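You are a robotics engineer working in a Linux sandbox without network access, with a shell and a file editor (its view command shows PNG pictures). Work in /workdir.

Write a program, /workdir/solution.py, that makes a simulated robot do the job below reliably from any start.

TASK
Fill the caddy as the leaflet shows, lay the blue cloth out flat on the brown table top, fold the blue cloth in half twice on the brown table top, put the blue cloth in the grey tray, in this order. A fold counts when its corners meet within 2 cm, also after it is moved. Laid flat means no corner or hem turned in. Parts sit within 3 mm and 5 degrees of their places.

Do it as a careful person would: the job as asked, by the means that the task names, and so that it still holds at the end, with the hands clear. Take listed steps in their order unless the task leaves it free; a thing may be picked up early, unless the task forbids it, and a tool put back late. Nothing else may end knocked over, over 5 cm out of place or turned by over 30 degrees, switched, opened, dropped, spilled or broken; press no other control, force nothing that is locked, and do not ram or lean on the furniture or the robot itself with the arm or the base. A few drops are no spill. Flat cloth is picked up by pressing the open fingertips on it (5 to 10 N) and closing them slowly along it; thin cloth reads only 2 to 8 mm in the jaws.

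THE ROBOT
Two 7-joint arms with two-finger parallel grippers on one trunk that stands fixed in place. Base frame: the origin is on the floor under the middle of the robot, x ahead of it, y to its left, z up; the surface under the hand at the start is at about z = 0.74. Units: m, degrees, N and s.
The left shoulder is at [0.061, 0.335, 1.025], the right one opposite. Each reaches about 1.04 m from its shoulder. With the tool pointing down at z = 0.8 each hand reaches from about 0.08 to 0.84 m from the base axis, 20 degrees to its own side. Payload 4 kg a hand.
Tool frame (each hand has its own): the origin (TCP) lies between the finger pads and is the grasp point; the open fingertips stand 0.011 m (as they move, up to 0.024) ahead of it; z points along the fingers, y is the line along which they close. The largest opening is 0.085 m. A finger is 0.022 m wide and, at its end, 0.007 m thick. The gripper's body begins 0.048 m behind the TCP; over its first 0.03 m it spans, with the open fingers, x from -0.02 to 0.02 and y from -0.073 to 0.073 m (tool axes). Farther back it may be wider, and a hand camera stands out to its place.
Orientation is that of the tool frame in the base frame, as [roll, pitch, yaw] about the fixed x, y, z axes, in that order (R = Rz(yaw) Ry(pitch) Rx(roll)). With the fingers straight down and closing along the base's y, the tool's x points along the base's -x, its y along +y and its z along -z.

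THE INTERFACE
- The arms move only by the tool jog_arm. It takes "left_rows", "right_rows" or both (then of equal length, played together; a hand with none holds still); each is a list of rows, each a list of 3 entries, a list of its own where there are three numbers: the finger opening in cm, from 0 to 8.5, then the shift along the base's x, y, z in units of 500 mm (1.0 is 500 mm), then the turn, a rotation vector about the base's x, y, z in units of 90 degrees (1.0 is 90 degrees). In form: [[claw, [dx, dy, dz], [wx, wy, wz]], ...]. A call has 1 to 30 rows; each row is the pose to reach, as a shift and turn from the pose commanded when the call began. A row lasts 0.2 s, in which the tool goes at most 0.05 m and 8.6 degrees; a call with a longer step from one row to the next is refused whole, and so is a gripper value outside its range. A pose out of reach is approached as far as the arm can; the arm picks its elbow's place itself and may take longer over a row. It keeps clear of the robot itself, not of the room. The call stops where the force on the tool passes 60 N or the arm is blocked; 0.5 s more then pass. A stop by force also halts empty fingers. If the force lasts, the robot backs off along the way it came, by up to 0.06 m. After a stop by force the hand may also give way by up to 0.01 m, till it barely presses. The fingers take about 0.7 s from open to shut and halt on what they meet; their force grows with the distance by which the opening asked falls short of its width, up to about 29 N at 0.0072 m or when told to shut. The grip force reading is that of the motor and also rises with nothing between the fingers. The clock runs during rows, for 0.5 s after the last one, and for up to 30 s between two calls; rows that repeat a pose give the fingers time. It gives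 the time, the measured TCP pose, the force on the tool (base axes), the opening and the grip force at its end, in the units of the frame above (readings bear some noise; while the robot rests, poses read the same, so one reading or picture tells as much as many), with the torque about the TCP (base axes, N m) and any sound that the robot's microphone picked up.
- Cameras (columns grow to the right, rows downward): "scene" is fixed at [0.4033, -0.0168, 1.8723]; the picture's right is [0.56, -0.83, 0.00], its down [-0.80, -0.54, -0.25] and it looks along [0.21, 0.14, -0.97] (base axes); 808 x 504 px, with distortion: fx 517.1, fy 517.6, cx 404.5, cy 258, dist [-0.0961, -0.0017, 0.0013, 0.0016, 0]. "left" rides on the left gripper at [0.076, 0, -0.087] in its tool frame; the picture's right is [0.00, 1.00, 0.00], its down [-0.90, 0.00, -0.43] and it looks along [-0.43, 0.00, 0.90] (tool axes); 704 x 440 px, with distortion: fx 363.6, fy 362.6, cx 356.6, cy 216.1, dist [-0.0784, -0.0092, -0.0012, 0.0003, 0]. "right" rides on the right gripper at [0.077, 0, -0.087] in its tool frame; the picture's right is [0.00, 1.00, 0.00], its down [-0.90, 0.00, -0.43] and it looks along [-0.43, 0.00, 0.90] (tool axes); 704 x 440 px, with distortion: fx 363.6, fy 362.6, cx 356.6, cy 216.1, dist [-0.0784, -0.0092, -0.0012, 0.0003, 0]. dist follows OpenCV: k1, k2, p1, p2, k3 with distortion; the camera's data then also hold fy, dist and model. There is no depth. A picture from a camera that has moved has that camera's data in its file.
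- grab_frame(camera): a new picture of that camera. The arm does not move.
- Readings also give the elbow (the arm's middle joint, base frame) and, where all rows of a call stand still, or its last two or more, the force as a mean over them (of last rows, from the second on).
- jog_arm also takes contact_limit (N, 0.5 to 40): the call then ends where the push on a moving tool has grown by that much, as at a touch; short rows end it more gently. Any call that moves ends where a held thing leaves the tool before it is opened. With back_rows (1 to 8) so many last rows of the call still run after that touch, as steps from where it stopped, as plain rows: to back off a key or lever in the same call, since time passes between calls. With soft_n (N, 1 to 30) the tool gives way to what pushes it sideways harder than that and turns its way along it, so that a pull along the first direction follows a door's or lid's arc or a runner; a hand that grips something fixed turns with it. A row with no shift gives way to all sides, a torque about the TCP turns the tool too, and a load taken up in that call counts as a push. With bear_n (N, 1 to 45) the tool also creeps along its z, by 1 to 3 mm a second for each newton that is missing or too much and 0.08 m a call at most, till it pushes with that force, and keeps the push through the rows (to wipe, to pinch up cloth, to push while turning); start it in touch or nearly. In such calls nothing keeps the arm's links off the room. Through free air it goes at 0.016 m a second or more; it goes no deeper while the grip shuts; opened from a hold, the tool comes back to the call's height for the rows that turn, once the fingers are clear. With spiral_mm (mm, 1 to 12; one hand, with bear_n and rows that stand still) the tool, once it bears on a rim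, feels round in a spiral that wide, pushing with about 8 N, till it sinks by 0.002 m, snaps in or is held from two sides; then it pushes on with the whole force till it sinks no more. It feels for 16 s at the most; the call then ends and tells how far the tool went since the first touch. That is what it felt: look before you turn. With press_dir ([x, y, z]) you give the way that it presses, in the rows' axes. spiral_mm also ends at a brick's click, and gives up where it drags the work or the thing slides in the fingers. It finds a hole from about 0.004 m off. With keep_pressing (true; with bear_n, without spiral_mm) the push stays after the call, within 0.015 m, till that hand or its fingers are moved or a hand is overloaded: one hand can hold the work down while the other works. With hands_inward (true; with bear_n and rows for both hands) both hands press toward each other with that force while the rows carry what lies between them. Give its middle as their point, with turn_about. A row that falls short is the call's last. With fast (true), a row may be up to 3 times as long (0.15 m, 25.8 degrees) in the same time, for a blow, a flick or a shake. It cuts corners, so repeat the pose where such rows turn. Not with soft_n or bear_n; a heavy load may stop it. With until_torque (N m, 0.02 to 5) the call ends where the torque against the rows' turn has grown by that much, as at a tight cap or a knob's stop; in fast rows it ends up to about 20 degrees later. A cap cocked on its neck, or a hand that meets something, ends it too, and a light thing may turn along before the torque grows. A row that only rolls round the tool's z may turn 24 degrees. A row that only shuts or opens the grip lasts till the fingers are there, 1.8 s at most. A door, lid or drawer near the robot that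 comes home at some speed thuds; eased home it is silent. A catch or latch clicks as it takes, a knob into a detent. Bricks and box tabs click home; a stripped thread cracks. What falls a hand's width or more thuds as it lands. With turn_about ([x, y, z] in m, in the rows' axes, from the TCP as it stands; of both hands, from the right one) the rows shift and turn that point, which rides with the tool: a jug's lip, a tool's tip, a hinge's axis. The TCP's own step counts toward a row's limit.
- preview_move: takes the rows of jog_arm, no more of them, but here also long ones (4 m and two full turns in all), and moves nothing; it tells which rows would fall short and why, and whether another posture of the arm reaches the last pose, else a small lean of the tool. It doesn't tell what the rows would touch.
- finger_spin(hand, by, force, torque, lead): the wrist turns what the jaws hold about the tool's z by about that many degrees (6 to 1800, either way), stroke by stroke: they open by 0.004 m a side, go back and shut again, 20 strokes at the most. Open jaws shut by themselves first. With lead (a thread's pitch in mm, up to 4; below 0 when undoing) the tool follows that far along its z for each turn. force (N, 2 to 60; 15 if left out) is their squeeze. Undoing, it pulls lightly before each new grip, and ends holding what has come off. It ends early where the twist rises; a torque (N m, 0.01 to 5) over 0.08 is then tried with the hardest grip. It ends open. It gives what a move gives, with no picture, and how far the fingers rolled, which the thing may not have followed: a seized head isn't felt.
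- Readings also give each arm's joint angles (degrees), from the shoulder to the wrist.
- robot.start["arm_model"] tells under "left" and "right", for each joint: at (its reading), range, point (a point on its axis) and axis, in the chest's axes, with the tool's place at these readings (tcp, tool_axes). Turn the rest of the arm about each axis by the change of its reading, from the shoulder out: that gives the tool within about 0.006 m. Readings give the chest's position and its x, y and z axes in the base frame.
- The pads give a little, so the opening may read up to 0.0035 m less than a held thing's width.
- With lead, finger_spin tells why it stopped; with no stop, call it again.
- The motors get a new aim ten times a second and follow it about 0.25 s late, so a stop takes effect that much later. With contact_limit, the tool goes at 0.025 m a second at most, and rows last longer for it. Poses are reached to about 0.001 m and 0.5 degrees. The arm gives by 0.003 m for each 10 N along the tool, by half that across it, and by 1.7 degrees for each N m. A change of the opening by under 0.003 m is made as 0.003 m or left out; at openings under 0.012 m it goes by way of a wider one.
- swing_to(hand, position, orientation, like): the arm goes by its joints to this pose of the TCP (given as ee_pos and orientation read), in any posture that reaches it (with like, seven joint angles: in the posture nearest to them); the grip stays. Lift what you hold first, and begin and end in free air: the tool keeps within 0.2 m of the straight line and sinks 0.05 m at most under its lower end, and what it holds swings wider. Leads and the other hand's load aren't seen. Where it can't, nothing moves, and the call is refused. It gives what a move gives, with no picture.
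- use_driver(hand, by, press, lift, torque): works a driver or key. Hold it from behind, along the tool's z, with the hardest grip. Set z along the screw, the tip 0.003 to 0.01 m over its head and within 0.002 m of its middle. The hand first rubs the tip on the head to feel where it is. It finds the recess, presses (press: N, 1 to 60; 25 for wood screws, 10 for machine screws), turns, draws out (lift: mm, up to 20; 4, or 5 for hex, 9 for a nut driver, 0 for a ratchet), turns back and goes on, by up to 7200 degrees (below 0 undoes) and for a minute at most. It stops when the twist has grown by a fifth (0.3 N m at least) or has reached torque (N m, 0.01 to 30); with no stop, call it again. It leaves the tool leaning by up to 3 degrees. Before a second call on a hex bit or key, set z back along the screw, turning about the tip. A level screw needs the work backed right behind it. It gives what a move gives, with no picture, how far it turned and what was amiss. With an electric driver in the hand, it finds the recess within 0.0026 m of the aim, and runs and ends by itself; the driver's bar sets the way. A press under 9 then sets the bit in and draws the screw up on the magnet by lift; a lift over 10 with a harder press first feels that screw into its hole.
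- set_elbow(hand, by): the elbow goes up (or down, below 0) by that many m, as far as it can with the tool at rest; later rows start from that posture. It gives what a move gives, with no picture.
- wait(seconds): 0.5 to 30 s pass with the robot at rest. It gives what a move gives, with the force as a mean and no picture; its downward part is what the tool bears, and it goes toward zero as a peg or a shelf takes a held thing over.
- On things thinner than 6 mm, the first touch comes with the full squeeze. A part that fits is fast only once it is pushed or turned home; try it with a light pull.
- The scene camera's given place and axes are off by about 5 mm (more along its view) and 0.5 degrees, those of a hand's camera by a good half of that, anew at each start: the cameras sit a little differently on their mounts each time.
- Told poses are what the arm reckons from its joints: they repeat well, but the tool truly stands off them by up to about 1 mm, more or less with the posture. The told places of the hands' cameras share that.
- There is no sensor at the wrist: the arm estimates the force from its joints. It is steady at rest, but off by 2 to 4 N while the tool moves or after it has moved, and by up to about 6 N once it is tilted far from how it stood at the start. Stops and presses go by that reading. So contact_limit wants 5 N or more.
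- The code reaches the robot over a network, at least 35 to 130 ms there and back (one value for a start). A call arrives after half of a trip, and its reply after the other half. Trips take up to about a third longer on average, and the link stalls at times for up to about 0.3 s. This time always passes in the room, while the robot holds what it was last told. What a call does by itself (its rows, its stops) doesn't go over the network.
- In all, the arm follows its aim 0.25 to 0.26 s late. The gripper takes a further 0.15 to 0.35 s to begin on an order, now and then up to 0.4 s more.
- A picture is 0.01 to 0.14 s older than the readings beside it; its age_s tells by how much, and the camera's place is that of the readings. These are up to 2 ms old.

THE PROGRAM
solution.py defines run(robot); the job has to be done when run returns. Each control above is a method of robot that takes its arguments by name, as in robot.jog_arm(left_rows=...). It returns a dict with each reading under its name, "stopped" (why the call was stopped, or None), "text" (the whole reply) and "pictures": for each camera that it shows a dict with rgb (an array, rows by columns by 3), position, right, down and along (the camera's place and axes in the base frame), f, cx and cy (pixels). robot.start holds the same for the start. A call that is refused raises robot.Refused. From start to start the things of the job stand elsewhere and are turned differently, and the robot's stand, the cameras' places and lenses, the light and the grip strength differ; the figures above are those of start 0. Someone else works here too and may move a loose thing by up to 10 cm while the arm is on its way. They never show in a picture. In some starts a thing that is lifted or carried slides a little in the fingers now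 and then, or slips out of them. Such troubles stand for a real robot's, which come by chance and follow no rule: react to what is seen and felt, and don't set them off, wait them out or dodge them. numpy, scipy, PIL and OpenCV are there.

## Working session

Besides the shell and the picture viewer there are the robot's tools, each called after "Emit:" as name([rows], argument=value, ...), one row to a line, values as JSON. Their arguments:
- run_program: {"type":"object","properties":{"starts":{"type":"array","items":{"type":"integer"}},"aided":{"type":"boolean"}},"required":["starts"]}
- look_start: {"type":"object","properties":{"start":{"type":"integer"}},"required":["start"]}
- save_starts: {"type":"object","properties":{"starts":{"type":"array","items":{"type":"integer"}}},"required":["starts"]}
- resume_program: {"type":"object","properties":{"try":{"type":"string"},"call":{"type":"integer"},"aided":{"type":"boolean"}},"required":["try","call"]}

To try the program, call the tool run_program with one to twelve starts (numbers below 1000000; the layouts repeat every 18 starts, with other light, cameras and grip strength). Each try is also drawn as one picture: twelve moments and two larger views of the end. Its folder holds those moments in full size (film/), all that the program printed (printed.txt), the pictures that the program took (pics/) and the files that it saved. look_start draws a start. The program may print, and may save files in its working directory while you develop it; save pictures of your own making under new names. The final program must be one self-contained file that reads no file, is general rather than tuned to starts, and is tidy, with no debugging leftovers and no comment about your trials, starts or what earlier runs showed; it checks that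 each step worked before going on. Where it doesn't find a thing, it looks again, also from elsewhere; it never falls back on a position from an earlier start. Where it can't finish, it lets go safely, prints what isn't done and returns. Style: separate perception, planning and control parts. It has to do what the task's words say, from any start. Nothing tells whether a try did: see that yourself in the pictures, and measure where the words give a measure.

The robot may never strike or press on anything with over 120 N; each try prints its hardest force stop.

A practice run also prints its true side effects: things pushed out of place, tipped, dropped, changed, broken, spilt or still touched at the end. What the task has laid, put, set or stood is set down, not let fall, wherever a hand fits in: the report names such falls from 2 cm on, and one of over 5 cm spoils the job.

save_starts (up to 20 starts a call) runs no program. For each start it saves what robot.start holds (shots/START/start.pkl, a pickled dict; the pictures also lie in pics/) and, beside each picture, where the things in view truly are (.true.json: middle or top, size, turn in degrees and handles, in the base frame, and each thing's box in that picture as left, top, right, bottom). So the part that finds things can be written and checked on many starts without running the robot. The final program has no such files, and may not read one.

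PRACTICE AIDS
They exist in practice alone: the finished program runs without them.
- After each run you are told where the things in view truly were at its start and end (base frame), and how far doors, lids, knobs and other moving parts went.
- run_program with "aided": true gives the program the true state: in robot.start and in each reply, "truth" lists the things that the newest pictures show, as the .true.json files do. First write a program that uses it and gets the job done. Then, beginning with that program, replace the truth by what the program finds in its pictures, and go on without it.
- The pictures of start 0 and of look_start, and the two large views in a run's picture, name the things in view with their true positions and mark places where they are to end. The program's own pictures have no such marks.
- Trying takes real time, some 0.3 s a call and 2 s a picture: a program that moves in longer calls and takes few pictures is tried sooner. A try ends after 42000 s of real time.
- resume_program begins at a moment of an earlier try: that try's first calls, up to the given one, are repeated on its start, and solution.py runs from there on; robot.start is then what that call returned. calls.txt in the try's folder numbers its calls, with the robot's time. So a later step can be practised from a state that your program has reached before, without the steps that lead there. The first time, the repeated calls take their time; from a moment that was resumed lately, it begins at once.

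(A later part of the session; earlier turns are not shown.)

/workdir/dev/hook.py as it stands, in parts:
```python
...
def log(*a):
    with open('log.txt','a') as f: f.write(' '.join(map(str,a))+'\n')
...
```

Emit:
run_program(starts=[90,91,92,93,94,95,96,97,98,99,100,101], aided=true)

```text
start 90: the program ran to its end; ended at 402 s after 265 calls; force stops 0; side effects: none; picture: runs/049_start90/film.png
truly, at the start (base frame, m): cleaning caddy middle [0.731, 0.481, 0.755], turned 69.0 degrees; screen cleaner middle [0.421, 0.219, 0.791], turned 99.0 degrees; dusting brush middle [0.473, 0.325, 0.783], turned 155.0 degrees; swab tube middle [0.617, 0.494, 0.782], turned -68.0 degrees; putty tub middle [0.439, 0.49, 0.769], turned 89.0 degrees; blue cloth middle [0.575, 0.139, 0.758], its own corners [[0.476, 0.161, 0.745], [0.53, 0.139, 0.741], [0.619, 0.032, 0.77], [0.6, 0.256, 0.741]], 22% lying open; brown table top top [0.74, -0.18, 0.74], turned -90.0 degrees; cloth tray top [0.652, -0.163, 0.744], turned -66.0 degrees; grey tray middle [0.652, -0.163, 0.752], turned -66.0 degrees; white spacer middle [0.49, -0.36, 0.751], turned -90.0 degrees; white spacer middle [0.565, -0.36, 0.751], turned -90.0 degrees; white spacer middle [0.49, -0.406, 0.751], turned -90.0 degrees; white spacer middle [0.565, -0.406, 0.751], turned -90.0 degrees
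truly, at the end (base frame, m): cleaning caddy middle [0.731, 0.48, 0.755], turned 69.0 degrees; screen cleaner middle [0.705, 0.411, 0.799], turned -172.0 degrees; dusting brush middle [0.722, 0.456, 0.791], turned -137.0 degrees; swab tube middle [0.738, 0.497, 0.79], turned -14.0 degrees; putty tub middle [0.756, 0.546, 0.777], turned 130.0 degrees; blue cloth middle [0.648, -0.163, 0.75], its own corners [[0.606, -0.25, 0.745], [0.606, -0.249, 0.746], [0.612, -0.25, 0.745], [0.605, -0.244, 0.745]], 25% lying open; brown table top top [0.74, -0.18, 0.74], turned -90.0 degrees; cloth tray top [0.651, -0.158, 0.744], turned -65.0 degrees; white spacer middle [0.565, -0.36, 0.751], turned -90.0 degrees; grey tray middle [0.651, -0.158, 0.752], turned -65.0 degrees; white spacer middle [0.565, -0.406, 0.751], turned -90.0 degrees; white spacer middle [0.49, -0.36, 0.751], turned -90.0 degrees; white spacer middle [0.565, -0.452, 0.751], turned -90.0 degrees; blue node board middle [0.68, -0.476, 0.765], turned -90.0 degrees; white spacer middle [0.49, -0.406, 0.751], turned -90.0 degrees; white spacer middle [0.565, -0.498, 0.751], turned -90.0 degrees

start 91: the program ran to its end; ended at 904 s after 541 calls; force stops 0; side effects: none; picture: runs/049_start91/film.png
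truly, at the start (base frame, m): cleaning caddy middle [0.453, 0.263, 0.755], turned 150.0 degrees; screen cleaner middle [0.43, 0.419, 0.791], turned 141.0 degrees; dusting brush middle [0.617, 0.515, 0.783], turned -163.0 degrees; swab tube middle [0.35, 0.451, 0.782], turned 77.0 degrees; putty tub middle [0.691, 0.357, 0.769], turned 91.0 degrees; blue cloth middle [0.502, 0.073, 0.756], its own corners [[0.389, 0.128, 0.742], [0.446, 0.062, 0.741], [0.552, -0.018, 0.747], [0.547, 0.117, 0.755]], 30% lying open; brown table top top [0.64, -0.18, 0.74], turned -90.0 degrees; cloth tray top [0.484, -0.122, 0.744], turned -94.0 degrees; grey tray middle [0.484, -0.122, 0.752], turned -94.0 degrees; teal patch lead middle [0.608, 0.653, 0.743]; teal plug middle [0.718, 0.633, 0.746], turned -90.0 degrees; teal plug middle [0.718, 0.673, 0.746], turned -90.0 degrees; black usb lead middle [0.622, 0.741, 0.743]
truly, at the end (base frame, m): cleaning caddy middle [0.454, 0.263, 0.755], turned 150.0 degrees; screen cleaner middle [0.518, 0.226, 0.799], turned -100.0 degrees; dusting brush middle [0.477, 0.25, 0.791], turned -49.0 degrees; swab tube middle [0.439, 0.273, 0.79], turned -170.0 degrees; putty tub middle [0.393, 0.299, 0.777], turned -133.0 degrees; blue cloth middle [0.473, 0.038, 0.744], its own corners [[0.415, -0.036, 0.741], [0.421, -0.014, 0.745], [0.409, -0.042, 0.742], [0.402, -0.012, 0.741]], 26% lying open; brown table top top [0.64, -0.18, 0.74], turned -90.0 degrees; cloth tray top [0.783, -0.122, 0.744], turned -90.0 degrees; white spacer middle [0.465, -0.36, 0.751], turned -90.0 degrees; white spacer middle [0.465, -0.406, 0.751], turned -90.0 degrees; white spacer middle [0.39, -0.36, 0.751], turned -90.0 degrees; white spacer middle [0.39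, -0.406, 0.751], turned -90.0 degrees; white spacer middle [0.465, -0.452, 0.751], turned -90.0 degrees; white spacer middle [0.39, -0.452, 0.751], turned -90.0 degrees; white spacer middle [0.465, -0.498, 0.751], turned -90.0 degrees; white spacer middle [0.39, -0.498, 0.751], turned -90.0 degrees

start 92: the program ran to its end; ended at 830 s after 522 calls; force stops 0; side effects: none; picture: runs/049_start92/film.png
truly, at the start (base frame, m): cleaning caddy middle [0.568, 0.234, 0.755], turned -131.0 degrees; screen cleaner middle [0.552, 0.385, 0.791], turned 133.0 degrees; dusting brush middle [0.387, 0.131, 0.783], turned -68.0 degrees; swab tube middle [0.356, 0.247, 0.782], turned 47.0 degrees; putty tub middle [0.76, 0.407, 0.769], turned -140.0 degrees; blue cloth middle [0.506, 0.041, 0.759], its own corners [[0.406, 0.075, 0.754], [0.452, 0.044, 0.741], [0.563, -0.05, 0.741], [0.509, 0.131, 0.745]], 21% lying open; brown table top top [0.69, -0.23, 0.74], turned -90.0 degrees; cloth tray top [0.535, -0.213, 0.744], turned -99.0 degrees; grey tray middle [0.535, -0.213, 0.752], turned -99.0 degrees; white spacer middle [0.515, -0.41, 0.751], turned -90.0 degrees; white spacer middle [0.44, -0.41, 0.751], turned -90.0 degrees; white spacer middle [0.515, -0.456, 0.751], turned -90.0 degrees; white spacer middle [0.44, -0.456, 0.751], turned -90.0 degrees; white spacer middle [0.515, -0.502, 0.751], turned -90.0 degrees
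truly, at the end (base frame, m): cleaning caddy middle [0.568, 0.234, 0.755], turned -131.0 degrees; screen cleaner middle [0.616, 0.29, 0.799], turned -5.0 degrees; dusting brush middle [0.586, 0.254, 0.791], turned -166.0 degrees; swab tube middle [0.555, 0.22, 0.79], turned -69.0 degrees; putty tub middle [0.521, 0.181, 0.777], turned 83.0 degrees; blue cloth middle [0.464, 0.035, 0.752], its own corners [[0.391, -0.016, 0.743], [0.405, 0.014, 0.741], [0.404, -0.046, 0.743], [0.463, -0.039, 0.742]], 25% lying open; brown table top top [0.69, -0.23, 0.74], turned -90.0 degrees; cloth tray top [0.783, -0.213, 0.744], turned -90.0 degrees; white spacer middle [0.44, -0.41, 0.751], turned -90.0 degrees; white spacer middle [0.515, -0.41, 0.751], turned -90.0 degrees; white spacer middle [0.44, -0.456, 0.751], turned -90.0 degrees; white spacer middle [0.515, -0.456, 0.751], turned -90.0 degrees; white spacer middle [0.44, -0.502, 0.751], turned -90.0 degrees; white spacer middle [0.515, -0.502, 0.751], turned -90.0 degrees; white spacer middle [0.44, -0.548, 0.751], turned -90.0 degrees; white spacer middle [0.515, -0.548, 0.751], turned -90.0 degrees

start 93: the program ran to its end; ended at 455 s after 302 calls; force stops 0; side effects: none; picture: runs/049_start93/film.png
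truly, at the start (base frame, m): cleaning caddy middle [0.648, 0.203, 0.755], turned -86.0 degrees; screen cleaner middle [0.494, 0.127, 0.791], turned -135.0 degrees; dusting brush middle [0.64, 0.375, 0.783], turned 159.0 degrees; swab tube middle [0.768, 0.241, 0.782], turned -27.0 degrees; putty tub middle [0.43, 0.156, 0.769], turned -82.0 degrees; blue cloth middle [0.553, 0.022, 0.76], its own corners [[0.46, 0.078, 0.741], [0.502, 0.0, 0.741], [0.602, -0.081, 0.741], [0.553, 0.111, 0.741]], 22% lying open; brown table top top [0.74, -0.28, 0.74], turned -90.0 degrees; cloth tray top [0.603, -0.261, 0.744], turned -66.0 degrees; teal patch lead middle [0.708, 0.553, 0.743]; grey tray middle [0.603, -0.261, 0.752], turned -66.0 degrees; teal plug middle [0.818, 0.533, 0.746], turned -90.0 degrees
truly, at the end (base frame, m): cleaning caddy middle [0.65, 0.203, 0.755], turned -86.0 degrees; screen cleaner middle [0.645, 0.276, 0.799], turned 165.0 degrees; dusting brush middle [0.649, 0.23, 0.791], turned 89.0 degrees; swab tube middle [0.652, 0.185, 0.79], turned -104.0 degrees; putty tub middle [0.655, 0.132, 0.777], turned -147.0 degrees; blue cloth middle [0.598, -0.271, 0.747], its own corners [[0.556, -0.36, 0.745], [0.557, -0.363, 0.746], [0.559, -0.366, 0.748], [0.559, -0.351, 0.744]], 27% lying open; brown table top top [0.74, -0.28, 0.74], turned -90.0 degrees; cloth tray top [0.603, -0.264, 0.744], turned -67.0 degrees; white spacer middle [0.565, -0.46, 0.751], turned -90.0 degrees; white spacer middle [0.565, -0.506, 0.751], turned -90.0 degrees; white spacer middle [0.49, -0.46, 0.751], turned -90.0 degrees; grey tray middle [0.603, -0.264, 0.752], turned -67.0 degrees; white spacer middle [0.49, -0.506, 0.751], turned -90.0 degrees; white spacer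 middle [0.565, -0.552, 0.751], turned -90.0 degrees; white spacer middle [0.49, -0.552, 0.751], turned -90.0 degrees; blue node board middle [0.68, -0.576, 0.765], turned -90.0 degrees

start 94: the program ran to its end; ended at 1095 s after 601 calls; force stops 0; side effects: none; picture: runs/049_start94/film.png
truly, at the start (base frame, m): cleaning caddy middle [0.654, 0.294, 0.755], turned -174.0 degrees; screen cleaner middle [0.432, 0.329, 0.791], turned 137.0 degrees; dusting brush middle [0.657, 0.417, 0.783], turned 87.0 degrees; swab tube middle [0.39, 0.444, 0.782], turned 154.0 degrees; putty tub middle [0.577, 0.405, 0.769], turned 59.0 degrees; blue cloth middle [0.551, 0.102, 0.755], its own corners [[0.445, 0.133, 0.747], [0.479, 0.061, 0.741], [0.615, 0.013, 0.741], [0.612, 0.153, 0.756]], 30% lying open; brown table top top [0.74, -0.23, 0.74], turned -90.0 degrees; cloth tray top [0.635, -0.237, 0.744], turned -89.0 degrees; teal patch lead middle [0.708, 0.603, 0.743]; grey tray middle [0.635, -0.237, 0.752], turned -89.0 degrees
truly, at the end (base frame, m): cleaning caddy middle [0.648, 0.293, 0.755], turned -174.0 degrees; screen cleaner middle [0.722, 0.3, 0.799], turned -10.0 degrees; dusting brush middle [0.674, 0.294, 0.791], turned -68.0 degrees; swab tube middle [0.63, 0.29, 0.79], turned -14.0 degrees; putty tub middle [0.577, 0.285, 0.777], turned -99.0 degrees; blue cloth middle [0.519, -0.014, 0.745], its own corners [[0.638, 0.127, 0.742], [0.614, -0.116, 0.741], [0.389, -0.08, 0.741], [0.386, 0.129, 0.741]], 80% lying open; brown table top top [0.74, -0.23, 0.74], turned -90.0 degrees; cloth tray top [0.819, -0.224, 0.744], turned -90.0 degrees; white spacer middle [0.49, -0.41, 0.751], turned -90.0 degrees; white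 spacer middle [0.49, -0.456, 0.751], turned -90.0 degrees; white spacer middle [0.565, -0.41, 0.751], turned -90.0 degrees; white spacer middle [0.49, -0.502, 0.751], turned -90.0 degrees; white spacer middle [0.565, -0.456, 0.751], turned -90.0 degrees; white spacer middle [0.565, -0.502, 0.751], turned -90.0 degrees; white spacer middle [0.49, -0.548, 0.751], turned -90.0 degrees; white spacer middle [0.565, -0.548, 0.751], turned -90.0 degrees

start 95: the program ran to its end; ended at 624 s after 390 calls; force stops 0; side effects: none; picture: runs/049_start95/film.png
truly, at the start (base frame, m): cleaning caddy middle [0.619, 0.257, 0.755], turned 92.0 degrees; screen cleaner middle [0.692, 0.459, 0.791], turned -90.0 degrees; dusting brush middle [0.321, 0.142, 0.783], turned 99.0 degrees; swab tube middle [0.386, 0.277, 0.782], turned 50.0 degrees; putty tub middle [0.389, 0.176, 0.769], turned -147.0 degrees; blue cloth middle [0.53, 0.057, 0.759], its own corners [[0.41, 0.061, 0.751], [0.467, 0.027, 0.741], [0.615, -0.001, 0.741], [0.551, 0.126, 0.748]], 26% lying open; brown table top top [0.64, -0.23, 0.74], turned -90.0 degrees; cloth tray top [0.456, -0.233, 0.744], turned -55.0 degrees; grey tray middle [0.456, -0.233, 0.752], turned -55.0 degrees; caddy leaflet middle [0.845, 0.164, 0.873], turned -111.0 degrees
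truly, at the end (base frame, m): cleaning caddy middle [0.619, 0.258, 0.755], turned 92.0 degrees; screen cleaner middle [0.62, 0.184, 0.799], turned -12.0 degrees; dusting brush middle [0.619, 0.232, 0.791], turned -146.0 degrees; swab tube middle [0.618, 0.277, 0.79], turned 152.0 degrees; putty tub middle [0.616, 0.328, 0.777], turned -26.0 degrees; blue cloth middle [0.479, 0.007, 0.747], its own corners [[0.401, -0.054, 0.741], [0.481, -0.041, 0.75], [0.419, -0.077, 0.744], [0.396, -0.041, 0.741]], 26% lying open; brown table top top [0.64, -0.23, 0.74], turned -90.0 degrees; cloth tray top [0.784, -0.237, 0.744], turned -90.0 degrees; white spacer middle [0.465, -0.41, 0.751], turned -90.0 degrees; white spacer middle [0.39, -0.41, 0.751], turned -90.0 degrees; white spacer middle [0.465, -0.456, 0.751], turned -90.0 degrees; white spacer middle [0.39, -0.456, 0.751], turned -90.0 degrees; white spacer middle [0.465, -0.502, 0.751], turned -90.0 degrees; white spacer middle [0.39, -0.502, 0.751], turned -90.0 degrees; white spacer middle [0.465, -0.548, 0.751], turned -90.0 degrees; white spacer middle [0.39, -0.548, 0.751], turned -90.0 degrees

start 96: the program ran to its end; ended at 1068 s after 663 calls; force stops 0; side effects: none; picture: runs/049_start96/film.png
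truly, at the start (base frame, m): cleaning caddy middle [0.583, 0.378, 0.755], turned 85.0 degrees; screen cleaner middle [0.423, 0.255, 0.791], turned 108.0 degrees; dusting brush middle [0.662, 0.474, 0.783], turned 160.0 degrees; swab tube middle [0.506, 0.349, 0.782], turned 158.0 degrees; putty tub middle [0.407, 0.432, 0.769], turned -33.0 degrees; blue cloth middle [0.585, 0.12, 0.756], its own corners [[0.484, 0.163, 0.746], [0.54, 0.124, 0.741], [0.625, 0.011, 0.741], [0.605, 0.227, 0.741]], 23% lying open; brown table top top [0.74, -0.18, 0.74], turned -90.0 degrees; cloth tray top [0.692, -0.145, 0.744], turned -83.0 degrees; grey tray middle [0.692, -0.145, 0.752], turned -83.0 degrees; white spacer middle [0.565, -0.36, 0.751], turned -90.0 degrees; white spacer middle [0.49, -0.36, 0.751], turned -90.0 degrees; white spacer middle [0.565, -0.406, 0.751], turned -90.0 degrees; white spacer middle [0.49, -0.406, 0.751], turned -90.0 degrees; white spacer middle [0.565, -0.452, 0.751], turned -90.0 degrees; white spacer middle [0.49, -0.452, 0.751], turned -90.0 degrees
truly, at the end (base frame, m): cleaning caddy middle [0.583, 0.378, 0.755], turned 85.0 degrees; screen cleaner middle [0.577, 0.304, 0.799], turned -147.0 degrees; dusting brush middle [0.581, 0.352, 0.791], turned -155.0 degrees; swab tube middle [0.585, 0.396, 0.79], turned -125.0 degrees; putty tub middle [0.589, 0.448, 0.777], turned 37.0 degrees; blue cloth middle [0.495, 0.081, 0.748], its own corners [[0.453, 0.021, 0.75], [0.436, 0.058, 0.765], [0.414, 0.017, 0.754], [0.444, 0.034, 0.745]], 24% lying open; brown table top top [0.74, -0.18, 0.74], turned -90.0 degrees; cloth tray top [0.819, -0.144, 0.744], turned -90.0 degrees; white spacer middle [0.49, -0.36, 0.751], turned -90.0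 degrees; white spacer middle [0.49, -0.406, 0.751], turned -90.0 degrees; white spacer middle [0.49, -0.452, 0.751], turned -90.0 degrees; white spacer middle [0.565, -0.36, 0.751], turned -90.0 degrees; white spacer middle [0.565, -0.406, 0.751], turned -90.0 degrees; white spacer middle [0.49, -0.498, 0.751], turned -90.0 degrees; white spacer middle [0.565, -0.452, 0.751], turned -90.0 degrees; white spacer middle [0.565, -0.498, 0.751], turned -90.0 degrees

start 97: the program ran to its end; ended at 995 s after 603 calls; force stops 0; side effects: none; picture: runs/049_start97/film.png
truly, at the start (base frame, m): cleaning caddy middle [0.61, 0.381, 0.755], turned 165.0 degrees; screen cleaner middle [0.619, 0.248, 0.791], turned -163.0 degrees; dusting brush middle [0.464, 0.347, 0.783], turned -176.0 degrees; swab tube middle [0.304, 0.314, 0.782], turned -112.0 degrees; putty tub middle [0.471, 0.171, 0.769], turned -63.0 degrees; blue cloth middle [0.506, -0.061, 0.761], its own corners [[0.415, 0.0, 0.754], [0.443, -0.052, 0.741], [0.563, -0.159, 0.744], [0.533, 0.006, 0.741]], 23% lying open; brown table top top [0.64, -0.33, 0.74], turned -90.0 degrees; cloth tray top [0.382, -0.258, 0.744], turned -96.0 degrees; grey tray middle [0.382, -0.258, 0.752], turned -96.0 degrees; white spacer middle [0.465, -0.51, 0.751], turned -90.0 degrees; white spacer middle [0.39, -0.51, 0.751], turned -90.0 degrees; teal patch lead middle [0.608, 0.503, 0.743]; white spacer middle [0.465, -0.556, 0.751], turned -90.0 degrees
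truly, at the end (base frame, m): cleaning caddy middle [0.607, 0.382, 0.755], turned 165.0 degrees; screen cleaner middle [0.678, 0.363, 0.799], turned -7.0 degrees; dusting brush middle [0.632, 0.376, 0.791], turned -30.0 degrees; swab tube middle [0.59, 0.387, 0.79], turned 48.0 degrees; putty tub middle [0.539, 0.401, 0.777], turned 158.0 degrees; blue cloth middle [0.453, -0.005, 0.745], its own corners [[0.372, -0.072, 0.743], [0.37, -0.03, 0.741], [0.385, -0.077, 0.742], [0.406, -0.063, 0.751]], 27% lying open; brown table top top [0.64, -0.33, 0.74], turned -90.0 degrees; cloth tray top [0.783, -0.306, 0.744], turned -90.0 degrees; white spacer middle [0.465, -0.51, 0.751], turned -90.0 degrees; white spacer middle [0.39, -0.51, 0.751], turned -90.0 degrees; white spacer middle [0.465, -0.556, 0.751], turned -90.0 degrees; white spacer middle [0.39, -0.556, 0.751], turned -90.0 degrees; teal patch lead middle [0.608, 0.503, 0.743]; white spacer middle [0.465, -0.602, 0.751], turned -90.0 degrees; white spacer middle [0.39, -0.602, 0.751], turned -90.0 degrees; white spacer middle [0.465, -0.648, 0.751], turned -90.0 degrees

start 98: the program ran to its end; ended at 795 s after 503 calls; force stops 0; side effects: none; picture: runs/049_start98/film.png
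truly, at the start (base frame, m): cleaning caddy middle [0.697, 0.301, 0.755], turned 84.0 degrees; screen cleaner middle [0.551, 0.275, 0.791], turned -152.0 degrees; dusting brush middle [0.609, 0.248, 0.783], turned -102.0 degrees; swab tube middle [0.459, 0.438, 0.782], turned 78.0 degrees; putty tub middle [0.46, 0.356, 0.769], turned 67.0 degrees; blue cloth middle [0.619, 0.092, 0.756], its own corners [[0.514, 0.145, 0.747], [0.554, 0.108, 0.741], [0.661, -0.002, 0.741], [0.751, 0.135, 0.768]], 28% lying open; brown table top top [0.74, -0.18, 0.74], turned -90.0 degrees; cloth tray top [0.518, -0.133, 0.744], turned -83.0 degrees; grey tray middle [0.518, -0.133, 0.752], turned -83.0 degrees; white spacer middle [0.49, -0.36, 0.751], turned -90.0 degrees; white spacer middle [0.565, -0.36, 0.751], turned -90.0 degrees; teal patch lead middle [0.708, 0.653, 0.743]
truly, at the end (base frame, m): cleaning caddy middle [0.698, 0.3, 0.755], turned 84.0 degrees; screen cleaner middle [0.69, 0.226, 0.799], turned -35.0 degrees; dusting brush middle [0.695, 0.274, 0.791], turned -51.0 degrees; swab tube middle [0.699, 0.319, 0.79], turned 134.0 degrees; putty tub middle [0.705, 0.37, 0.777], turned 148.0 degrees; blue cloth middle [0.449, 0.068, 0.745], its own corners [[0.479, -0.025, 0.741], [0.372, 0.007, 0.748], [0.37, 0.0, 0.745], [0.378, 0.001, 0.743]], 28% lying open; brown table top top [0.74, -0.18, 0.74], turned -90.0 degrees; cloth tray top [0.522, -0.133, 0.744], turned -83.0 degrees; white spacer middle [0.49, -0.36, 0.751], turned -90.0 degrees; white spacer middle [0.49, -0.406, 0.751], turned -90.0 degrees; white spacer middle [0.49, -0.452, 0.751], turned -90.0 degrees; white spacer middle [0.565, -0.36, 0.751], turned -90.0 degrees; white spacer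 middle [0.565, -0.406, 0.751], turned -90.0 degrees; white spacer middle [0.49, -0.498, 0.751], turned -90.0 degrees; white spacer middle [0.565, -0.452, 0.751], turned -90.0 degrees; white spacer middle [0.565, -0.498, 0.751], turned -90.0 degrees

start 99: the program ran to its end; ended at 946 s after 595 calls; force stops 0; side effects: none; picture: runs/049_start99/film.png
truly, at the start (base frame, m): cleaning caddy middle [0.477, 0.101, 0.755], turned -3.0 degrees; screen cleaner middle [0.642, 0.138, 0.791], turned 125.0 degrees; dusting brush middle [0.699, 0.25, 0.783], turned 129.0 degrees; swab tube middle [0.513, 0.232, 0.782], turned 23.0 degrees; putty tub middle [0.459, 0.31, 0.769], turned 109.0 degrees; blue cloth middle [0.6, -0.08, 0.756], its own corners [[0.491, -0.039, 0.741], [0.535, -0.075, 0.741], [0.667, -0.166, 0.741], [0.622, -0.026, 0.756]], 26% lying open; brown table top top [0.74, -0.33, 0.74], turned -90.0 degrees; cloth tray top [0.543, -0.339, 0.744], turned -96.0 degrees; grey tray middle [0.543, -0.339, 0.752], turned -96.0 degrees; white spacer middle [0.49, -0.51, 0.751], turned -90.0 degrees; white spacer middle [0.565, -0.51, 0.751], turned -90.0 degrees
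truly, at the end (base frame, m): cleaning caddy middle [0.477, 0.101, 0.755], turned -3.0 degrees; screen cleaner middle [0.404, 0.105, 0.799], turned 141.0 degrees; dusting brush middle [0.452, 0.102, 0.791], turned 131.0 degrees; swab tube middle [0.496, 0.1, 0.79], turned 31.0 degrees; putty tub middle [0.549, 0.097, 0.777], turned 111.0 degrees; blue cloth middle [0.531, -0.347, 0.747], its own corners [[0.454, -0.411, 0.745], [0.454, -0.406, 0.747], [0.453, -0.411, 0.747], [0.457, -0.408, 0.745]], 26% lying open; brown table top top [0.74, -0.33, 0.74], turned -90.0 degrees; cloth tray top [0.542, -0.343, 0.744], turned -95.0 degrees; white spacer middle [0.565, -0.51, 0.751], turned -90.0 degrees; white spacer middle [0.49, -0.51, 0.751], turned -90.0 degrees; white spacer middle [0.565, -0.556, 0.751], turned -90.0 degrees; white spacer middle [0.49, -0.556, 0.751], turned -90.0 degrees; white spacer middle [0.565, -0.602, 0.751], turned -90.0 degrees; white spacer middle [0.49, -0.602, 0.751], turned -90.0 degrees; grey tray middle [0.542, -0.343, 0.752], turned -95.0 degrees; white spacer middle [0.565, -0.648, 0.751], turned -90.0 degrees

start 100: the program ran to its end; ended at 1042 s after 611 calls; force stops 0; side effects: none; picture: runs/049_start100/film.png
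truly, at the start (base frame, m): cleaning caddy middle [0.657, 0.415, 0.755], turned 35.0 degrees; screen cleaner middle [0.562, 0.261, 0.791], turned 66.0 degrees; dusting brush middle [0.376, 0.28, 0.783], turned -14.0 degrees; swab tube middle [0.447, 0.351, 0.782], turned 123.0 degrees; putty tub middle [0.484, 0.475, 0.769], turned 151.0 degrees; blue cloth middle [0.568, 0.105, 0.76], its own corners [[0.477, 0.156, 0.755], [0.517, 0.068, 0.742], [0.624, 0.003, 0.741], [0.545, 0.169, 0.741]], 19% lying open; brown table top top [0.69, -0.18, 0.74], turned -90.0 degrees; cloth tray top [0.534, -0.145, 0.744], turned -90.0 degrees; grey tray middle [0.534, -0.145, 0.752], turned -90.0 degrees; white spacer middle [0.44, -0.36, 0.751], turned -90.0 degrees; white spacer middle [0.515, -0.36, 0.751], turned -90.0 degrees; white spacer middle [0.44, -0.406, 0.751], turned -90.0 degrees; white spacer middle [0.515, -0.406, 0.751], turned -90.0 degrees; teal patch lead middle [0.657, 0.653, 0.743]
truly, at the end (base frame, m): cleaning caddy middle [0.657, 0.414, 0.755], turned 35.0 degrees; screen cleaner middle [0.597, 0.372, 0.799], turned 110.0 degrees; dusting brush middle [0.637, 0.399, 0.791], turned 34.0 degrees; swab tube middle [0.671, 0.424, 0.79], turned 152.0 degrees; putty tub middle [0.715, 0.454, 0.777], turned 170.0 degrees; blue cloth middle [0.501, 0.006, 0.743], its own corners [[0.389, 0.179, 0.741], [0.359, -0.094, 0.757], [0.624, -0.159, 0.742], [0.627, 0.107, 0.744]], 93% lying open; brown table top top [0.69, -0.18, 0.74], turned -90.0 degrees; cloth tray top [0.783, -0.146, 0.744], turned -90.0 degrees; white spacer middle [0.44, -0.36, 0.751], turned -90.0 degrees; white spacer middle [0.44, -0.406, 0.751], turned -90.0 degrees; white spacer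 middle [0.515, -0.36, 0.751], turned -90.0 degrees; white spacer middle [0.515, -0.406, 0.751], turned -90.0 degrees; white spacer middle [0.44, -0.452, 0.751], turned -90.0 degrees; white spacer middle [0.515, -0.452, 0.751], turned -90.0 degrees; white spacer middle [0.44, -0.498, 0.751], turned -90.0 degrees; white spacer middle [0.515, -0.498, 0.751], turned -90.0 degrees

start 101: the program ran to its end; ended at 1086 s after 643 calls; force stops 0; side effects: none; picture: runs/049_start101/film.png
truly, at the start (base frame, m): cleaning caddy middle [0.578, 0.442, 0.755], turned 157.0 degrees; screen cleaner middle [0.525, 0.315, 0.791], turned 55.0 degrees; dusting brush middle [0.406, 0.325, 0.783], turned -17.0 degrees; swab tube middle [0.574, 0.174, 0.782], turned 64.0 degrees; putty tub middle [0.41, 0.239, 0.769], turned 51.0 degrees; blue cloth middle [0.538, 0.027, 0.756], its own corners [[0.422, 0.051, 0.748], [0.466, -0.01, 0.741], [0.607, -0.041, 0.741], [0.575, 0.08, 0.748]], 28% lying open; brown table top top [0.69, -0.28, 0.74], turned -90.0 degrees; cloth tray top [0.665, -0.371, 0.744], turned -90.0 degrees; caddy leaflet middle [0.866, 0.109, 0.873], turned -82.0 degrees; teal patch lead middle [0.658, 0.553, 0.743]
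truly, at the end (base frame, m): cleaning caddy middle [0.578, 0.443, 0.755], turned 157.0 degrees; screen cleaner middle [0.646, 0.415, 0.799], turned -150.0 degrees; dusting brush middle [0.601, 0.434, 0.791], turned 161.0 degrees; swab tube middle [0.561, 0.45, 0.79], turned -122.0 degrees; putty tub middle [0.512, 0.471, 0.777], turned -134.0 degrees; blue cloth middle [0.479, -0.017, 0.744], its own corners [[0.326, 0.109, 0.749], [0.382, -0.123, 0.747], [0.621, -0.16, 0.741], [0.573, 0.054, 0.741]], 81% lying open; brown table top top [0.69, -0.28, 0.74], turned -90.0 degrees; cloth tray top [0.783, -0.317, 0.744], turned -90.0 degrees; white spacer middle [0.44, -0.46, 0.751], turned -90.0 degrees; white spacer middle [0.515, -0.46, 0.751], turned -90.0 degrees; white spacer middle [0.44, -0.506, 0.751], turned -90.0 degrees; white spacer middle [0.515, -0.506, 0.751], turned -90.0 degrees; white spacer middle [0.44, -0.552, 0.751], turned -90.0 degrees; white spacer middle [0.515, -0.552, 0.751], turned -90.0 degrees; white spacer middle [0.44, -0.598, 0.751], turned -90.0 degrees; white spacer middle [0.515, -0.598, 0.751], turned -90.0 degrees
```

```bash
cd /workdir; cat > dev/lg.sh <<'E'
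#!/bin/sh
# lg.sh dirs : compact logs
for d in "$@"; do echo "== $d"; grep -v "^mount\|plan_pull\|stretch\|plan_work" $d/log.txt | sed 's/ d\[.*sw\[[0-9,]*\]//; s/ t[0-9]* rt[0-9]*//; s/ l:\[[-0-9,]*\]/ l/; s/ r:\[[-0-9,]*\]/ r/; s/, /,/g; s/ L\[[0-9,]*\]//; s/SHARP moved.*corners uv/uv/' | cut -c1-${W:-150}; done
E
sh dev/lg.sh runs/049_start91 runs/049_start92
```

```text
== runs/049_start91
LOOK sh 0.31  #90 [[389,128,2],[446,62,1],[546,-26,1],[547,116,16]] 0.31
  take #95  l:c0[13,10,29]o2.6y-359 r:c2[-9,37,22]o1.9y-127 01:66
  lay #101  l:c0[17,12,24]o2.6y-363 r:c2[-24,34,7]o2.6y-135 13:44
LOOK sh 0.49 13:44 #110 [[436,82,3],[634,-94,1],[466,-322,1],[595,-114,4]] 0.49
  take #114  l:c0[-38,-12,25]o10.2y-228 r:c1[9,12,32]o2.6y-131 13:52
  lay #120  l:c0[-22,-11,21]o2.9y-315 r:c1[9,14,27]o2.6y-180 
LOOK sh 0.72  #129 [[644,82,1],[626,-171,1],[331,-143,1],[409,-6,2]] 0.71
  take #134  l:c2[12,12,32]o1.9y-282 r:c1[-13,13,32]o1.9y-91 
  lay #140  l:c2[11,14,27]o1.9y-360 r:c1[-13,14,29]o1.9y-180 
LOOK sh 0.99 D414,405 S[290,295,289,285] #149 [[632,-201,3],[342,-198,1],[344,97,1],[633,84,3]] 0.98
LOOK sh 0.98 D419,398 S[290,290,288,287] #156 [[635,-205,6],[345,-193,1],[345,97,1],[633,82,2]] 0.95
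LOOK sh 1.02 D415,414 S[293,296,295,289] #163 [[634,-201,5],[341,-199,1],[345,97,1],[640,88,2]] 1.0
  take #168  lo2.6 ro1.9 
  lay #173  lo2.6 ro1.9 01:7 23:10
LOOK sh 0.51 01:5 23:10 #180 [[337,-101,6],[336,-100,1],[635,-103,1],[626,-102,4]] 0.5
  CENTRED moved +1.7 -0.5 right off truth -1.3 layers [-3.3,0.7]
  take #190  lo3.8 ro11.2 01:6 23:10
LOOK sh 0.50 01:6 23:14 #198 [[345,-106,6],[342,-106,1],[634,-96,1],[620,-98,4]] 0.5
  CENTRED moved +1.5 +0.8 right off truth -2.5 layers [-5.2,0.3]
  take #208  lo3.2 ro10.9 01:6 23:18
PRINT cloth: its layers can't be pinched up together; spreading it anew
LOOK sh 0.47 01:6 23:18 #224 [[356,-110,6],[353,-109,1],[625,-96,2],[607,-99,3]] 0.47
  take #229  l:c3[6,-4,7]o9.9y-265 r:c0[10,11,35]o1.9y-266 01:22 23:43
  lay #235  l:c3[2,-4,2]o9.6y-180 r:c0[12,15,26]o1.9y-180 
LOOK sh 1.00 D418,387 S[279,276,291,293] #243 [[627,-215,1],[349,-191,1],[336,85,1],[627,78,8]] 0.98
LOOK sh 1.01 D422,385 S[280,275,292,294] #250 [[630,-219,5],[351,-191,1],[337,84,1],[629,75,6]] 0.98
LOOK sh 1.01 D415,398 S[281,279,296,295] #257 [[631,-213,4],[351,-193,1],[343,86,1],[639,82,5]] 0.99
  take #262  l:c2[11,11,35]o2.6y-361 r:c1[5,11,35]o1.9y-181 
  lay #268  l:c2[5,-9,29]o2.6y-360 r:c1[10,8,28]o1.9y-180 
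LOOK sh 0.95 D375,334 S[275,225,252,252] #277 [[639,-192,2],[364,-181,4],[347,43,1],[599,57,1]] 0.93
  take #282  l:c1[-6,9,29]o1.9y-148 r:c0[-10,13,33]o1.9y-88 
  lay #288  l:c1[5,1,27]o1.9y-225 r:c0[-12,15,28]o1.9y-180 
LOOK sh 0.93 D403,361 S[262,238,294,293] #296 [[348,-214,1],[352,48,4],[580,115,1],[638,-173,1]] 0.91
  take #300  l:c2[8,-13,32]o1.9y-164 r:c3[11,12,33]o1.9y-172 
  lay #306  l:c2[8,-15,27]o1.9y-180 r:c3[11,15,27]o1.9y-180 
LOOK sh 0.99 D412,381 S[278,266,288,292] #314 [[335,-202,1],[359,75,8],[624,92,1],[627,-196,1]] 0.98
LOOK sh 0.98 D420,375 S[275,268,293,290] #321 [[336,-202,5],[363,72,9],[630,98,1],[626,-195,1]] 0.97
LOOK sh 1.01 D416,390 S[280,270,296,295] #328 [[340,-205,4],[363,74,8],[632,91,2],[635,-205,1]] 0.99
LOOK sh 1.01 D413,390 S[278,269,295,296] #335 [[340,-203,3],[363,74,8],[631,90,2],[636,-205,1]] 0.99
LOOK sh 0.99 D409,390 S[277,267,293,294] #342 [[343,-203,3],[364,73,8],[631,87,1],[637,-206,1]] 0.97
  take #347  l:c0[11,12,33]o1.9y-269 r:c3[-11,12,33]o2.6y-91 
  lay #353  l:c0[7,12,28]o1.9y-360 r:c3[-12,16,26]o1.9y-180 
LOOK sh 0.99 D405,388 S[274,270,292,287] #362 [[346,90,2],[620,75,8],[635,-194,1],[343,-197,1]] 0.97
LOOK sh 1.00 D411,387 S[277,268,294,291] #369 [[342,95,2],[618,75,8],[636,-192,1],[342,-196,1]] 0.97
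LOOK sh 1.00 D407,386 S[273,268,294,288] #376 [[346,94,2],[618,79,10],[639,-188,1],[345,-194,1]] 0.99
  take #381  l:c3[10,13,32]o2.6y-268 r:c2[-11,13,32]o2.6y-92 
  lay #387  l:c3[10,16,27]o2.6y-360 r:c2[-12,14,27]o2.6y-180 
LOOK sh 1.00 D410,412 S[293,292,291,287] #396 [[632,92,1],[635,-201,1],[343,-199,1],[345,92,1]] 0.98
LOOK sh 0.99 D402,420 S[292,294,288,288] #403 [[632,85,1],[640,-207,1],[346,-197,1],[344,91,1]] 0.97
LOOK sh 1.00 D415,410 S[293,292,289,293] #410 [[640,90,1],[636,-203,1],[344,-201,1],[347,88,1]] 0.97
  take #415  lo2.6 ro1.9 
  lay #420  lo1.9 ro2.6 03:4 12:25
LOOK sh 0.51 03:4 12:24 #427 [[630,-99,1],[353,-86,2],[331,-96,1],[628,-103,1]] 0.5
  CENTRED moved +0.6 -0.3 right off truth +5.6 layers [11.5,-0.3]
  take #437  lo2.9 ro3.5 03:4 12:24
  lay #442  lo3.2 ro3.8 01:20 02:14 03:15 12:32 13:29 23:7
LOOK sh 0.26 01:20 02:14 03:15 12:31 13:29 23:6 #449 [[416,-27,1],[429,-12,5],[402,-27,1],[402,-21,1]] 0.26
  uv [[16,1],[27,17],[2,-1],[1,5]]
  FEEL [1.4,2.0,2.1,2.4,2.3] worst 31>31
  take #473  ro3.2 01:21 02:13 03:15 12:30 13:28 23:6
  lay #477  ro3.2 01:30 02:7 03:24 12:29 13:21 23:20
LOOK sh 0.26 01:29 02:7 03:24 12:28 13:20 23:19 #484 [[415,-37,1],[420,-9,6],[409,-35,3],[402,-17,1]] 0.25
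  uv [[13,1],[18,29],[7,3],[0,21]]
  FEEL [1.1,1.3,2.1,2.3,2.4] worst 29>28
  take #507  ro3.8 01:27 02:6 03:22 12:28 13:20 23:19
  lay #511  ro3.8 01:26 02:8 03:28 12:33 13:20 23:31
LOOK sh 0.26 01:25 02:9 03:28 12:33 13:19 23:32 #518 [[415,-36,1],[420,-12,6],[408,-42,2],[402,-11,1]] 0.26
  uv [[8,6],[16,29],[1,1],[-2,32]]
  FEEL [1.2,1.3,1.7,2.2,2.1] worst 33>31
PRINT not done: fold it twice,put it in the tray (its corners don't meet)
== runs/049_start92
LOOK sh 0.21 01:57 #91 [[406,75,14],[452,44,1],[563,-50,1],[509,131,5]] 0.21
  take #96  l:c0[29,0,18]o2.4y-364 r:c2[17,-13,18]o2.8y-234 01:48
  lay #102  l:c0[29,-2,18]o2.8y-367 r:c2[18,-13,17]o2.8y-315 13:28
LOOK sh 0.50 13:28 #111 [[434,41,1],[627,-161,1],[454,-372,12],[599,-164,3]] 0.5
  take #115  l:c0[6,-11,32]o2.8y-141 r:c3[-19,21,18]o2.0y-136 13:32
  lay #121  l:c0[6,-14,27]o2.8y-180 r:c1[6,15,26]o2.0y-180 
LOOK sh 0.74  #129 [[624,39,1],[623,-243,1],[333,-238,3],[398,-93,2]] 0.74
  take #134  l:c2[16,14,29]o2.4y-273 r:c1[-18,12,32]o2.4y-89 
  lay #140  l:c2[15,13,27]o2.0y-360 r:c1[-21,15,27]o2.0y-180 
LOOK sh 0.98 D412,404 S[287,290,288,289] #149 [[623,-256,1],[336,-246,1],[340,44,1],[628,33,2]] 0.97
LOOK sh 0.96 D419,395 S[292,287,285,288] #156 [[630,-259,1],[338,-243,1],[340,44,8],[625,29,2]] 0.94
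LOOK sh 1.01 D418,408 S[293,291,293,291] #163 [[629,-258,1],[336,-248,1],[339,43,8],[632,33,2]] 0.99
  take #168  lo2.4 ro2.0 
  lay #173  lo2.4 ro2.0 01:7 23:11
LOOK sh 0.51 01:5 23:11 #180 [[331,-99,2],[336,-99,1],[633,-104,1],[623,-102,5]] 0.5
  CENTRED moved -0.5 +0.3 right off truth -2.4 layers [-6.1,1.4]
  take #190  lo2.8 ro9.6 01:4 23:16
LOOK sh 0.50 01:4 23:13 #198 [[335,-101,1],[339,-100,1],[628,-106,1],[615,-105,4]] 0.5
  CENTRED moved -1.0 +0.0 right off truth -3.4 layers [-7.7,0.8]
  take #208  lo2.4 ro8.0 01:0 23:15
PRINT cloth: its layers can't be pinched up together; spreading it anew
LOOK sh 0.46 01:1 23:14 #224 [[346,-94,2],[346,-93,1],[624,-104,1],[610,-104,4]] 0.46
  take #229  l:c3[-3,0,-3]o1.6y-266 r:c0[15,11,33]o3.2y-277 01:3 23:35
  lay #235  l:c3[-3,0,-3]o1.6y-180 r:c1[11,15,27]o3.2y-180 01:4
LOOK sh 0.46 01:3 #243 [[630,-261,2],[627,-260,1],[581,-128,1],[626,28,4]] 0.46
  take #248  lo3.2 ro2.0 01:10
  lay #254  lo3.2 r:c1[57,14,29]o2.0y-180 01:63 23:48
LOOK sh 0.45 01:68 23:48 #263 [[476,-228,3],[412,-206,1],[463,10,4],[473,57,4]] 0.45
  take #267  l:c2[-10,5,30]o2.0y-173 r:c0[18,9,33]o2.0y-182 01:73 23:23
  lay #273  l:c3[7,-14,26]o2.0y-180 r:c0[17,12,25]o2.0y-180 
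LOOK sh 0.89 D398,387 S[251,286,289,286] #281 [[631,-241,2],[381,-258,1],[334,24,1],[622,45,3]] 0.88
LOOK sh 0.91 D413,386 S[255,291,292,292] #290 [[635,-247,2],[380,-256,1],[330,31,1],[622,45,3]] 0.9
LOOK sh 0.93 D404,398 S[259,291,295,290] #297 [[632,-243,2],[373,-259,1],[333,29,1],[627,47,3]] 0.9
LOOK sh 0.92 D403,398 S[258,292,294,289] #304 [[629,-244,3],[372,-260,1],[333,29,1],[627,45,2]] 0.89
LOOK sh 0.92 D402,397 S[256,290,294,290] #311 [[628,-245,3],[372,-259,1],[334,29,1],[628,45,2]] 0.89
  take #316  l:c2[12,-8,31]o2.4y-85 r:c3[7,14,31]o2.0y-85 
  lay #322  l:c2[13,-11,27]o2.0y-180 r:c3[6,15,27]o2.0y-180 
LOOK sh 0.98 D407,404 S[286,290,282,288] #330 [[334,-242,2],[339,44,1],[629,38,2],[622,-244,1]] 0.96
LOOK sh 0.98 D415,400 S[283,295,285,290] #337 [[332,-243,6],[339,40,1],[634,42,2],[622,-243,1]] 0.97
LOOK sh 1.00 D411,417 S[291,295,290,294] #346 [[334,-244,3],[337,47,1],[632,39,1],[628,-251,1]] 0.98
  take #351  lo2.0 ro2.0 
  lay #356  lo2.4 ro2.0 03:7 12:8
LOOK sh 0.50 03:7 12:8 #363 [[334,-97,1],[629,-98,1],[623,-103,4],[335,-103,4]] 0.49
  CENTRED moved +0.5 -2.7 right off truth -1.2 layers [-0.0,-2.4]
  take #373  lo3.2 ro2.8 03:4 12:8
  lay #378  lo3.2 ro2.8 01:6 02:22 03:4 12:22 13:8 23:20
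LOOK sh 0.26 01:6 02:22 03:3 12:22 13:8 23:21 #385 [[399,-36,1],[401,-30,1],[421,-39,1],[400,-37,4]] 0.24
  uv [[0,0],[2,6],[22,-3],[1,-1]]
  FEEL [1.9,2.0,2.3,2.7,2.3] worst 22>23
  take #408  ro2.0 01:7 02:23 03:9 12:22 13:10 23:15
LOOK sh 0.27 01:5 02:23 03:13 12:23 13:15 23:11 #416 [[378,-29,1],[379,-24,1],[400,-34,1],[390,-33,5]] 0.26
  take #421  ro2.0 01:5 02:23 03:13 12:23 13:15 23:11
LOOK sh 0.27 01:4 02:22 03:13 12:22 13:14 23:11 #429 [[365,-26,1],[366,-22,1],[386,-32,1],[376,-31,5]] 0.26
  take #434  ro2.0 01:6 02:18 03:29 12:21 13:32 23:13
LOOK sh 0.27 01:6 02:17 03:26 12:21 13:31 23:11 #442 [[366,-36,3],[363,-31,2],[383,-38,1],[391,-44,5]] 0.26
  take #447  ro3.2 01:5 02:17 03:27 12:21 13:32 23:12
  lay #451  ro3.2 01:23 02:8 03:21 12:15 13:37 23:25
LOOK sh 0.27 01:21 02:9 03:21 12:15 13:35 23:23 #458 [[424,-53,4],[412,-36,4],[423,-45,1],[444,-50,9]] 0.27
  uv [[11,-1],[1,17],[11,7],[32,0]]
  FEEL [1.3,1.4,1.7,2.1,2.4] worst 35>36
  take #481  ro2.0 01:20 02:6 03:31 12:16 13:37 23:28
LOOK sh 0.27 01:20 02:7 03:30 12:15 13:39 23:29 #489 [[418,-49,4],[408,-32,4],[418,-43,1],[446,-39,8]] 0.26
  take #494  ro2.0 01:17 02:5 03:41 12:15 13:40 23:37
LOOK sh 0.26 01:15 02:3 03:41 12:15 13:41 23:38 #502 [[405,-43,2],[397,-30,4],[407,-41,1],[435,-16,7]] 0.26
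  take #507  ro2.4 01:15 02:4 03:51 12:16 13:55 23:47
  lay #511  ro2.4 01:33 02:34 03:76 12:61 13:79 23:60
LOOK sh 0.24 01:33 02:33 03:76 12:60 13:79 23:59 #518 [[391,-16,3],[405,14,1],[404,-46,3],[463,-39,2]] 0.25
PRINT not done: fold it twice,put it in the tray (its corners don't meet)
```

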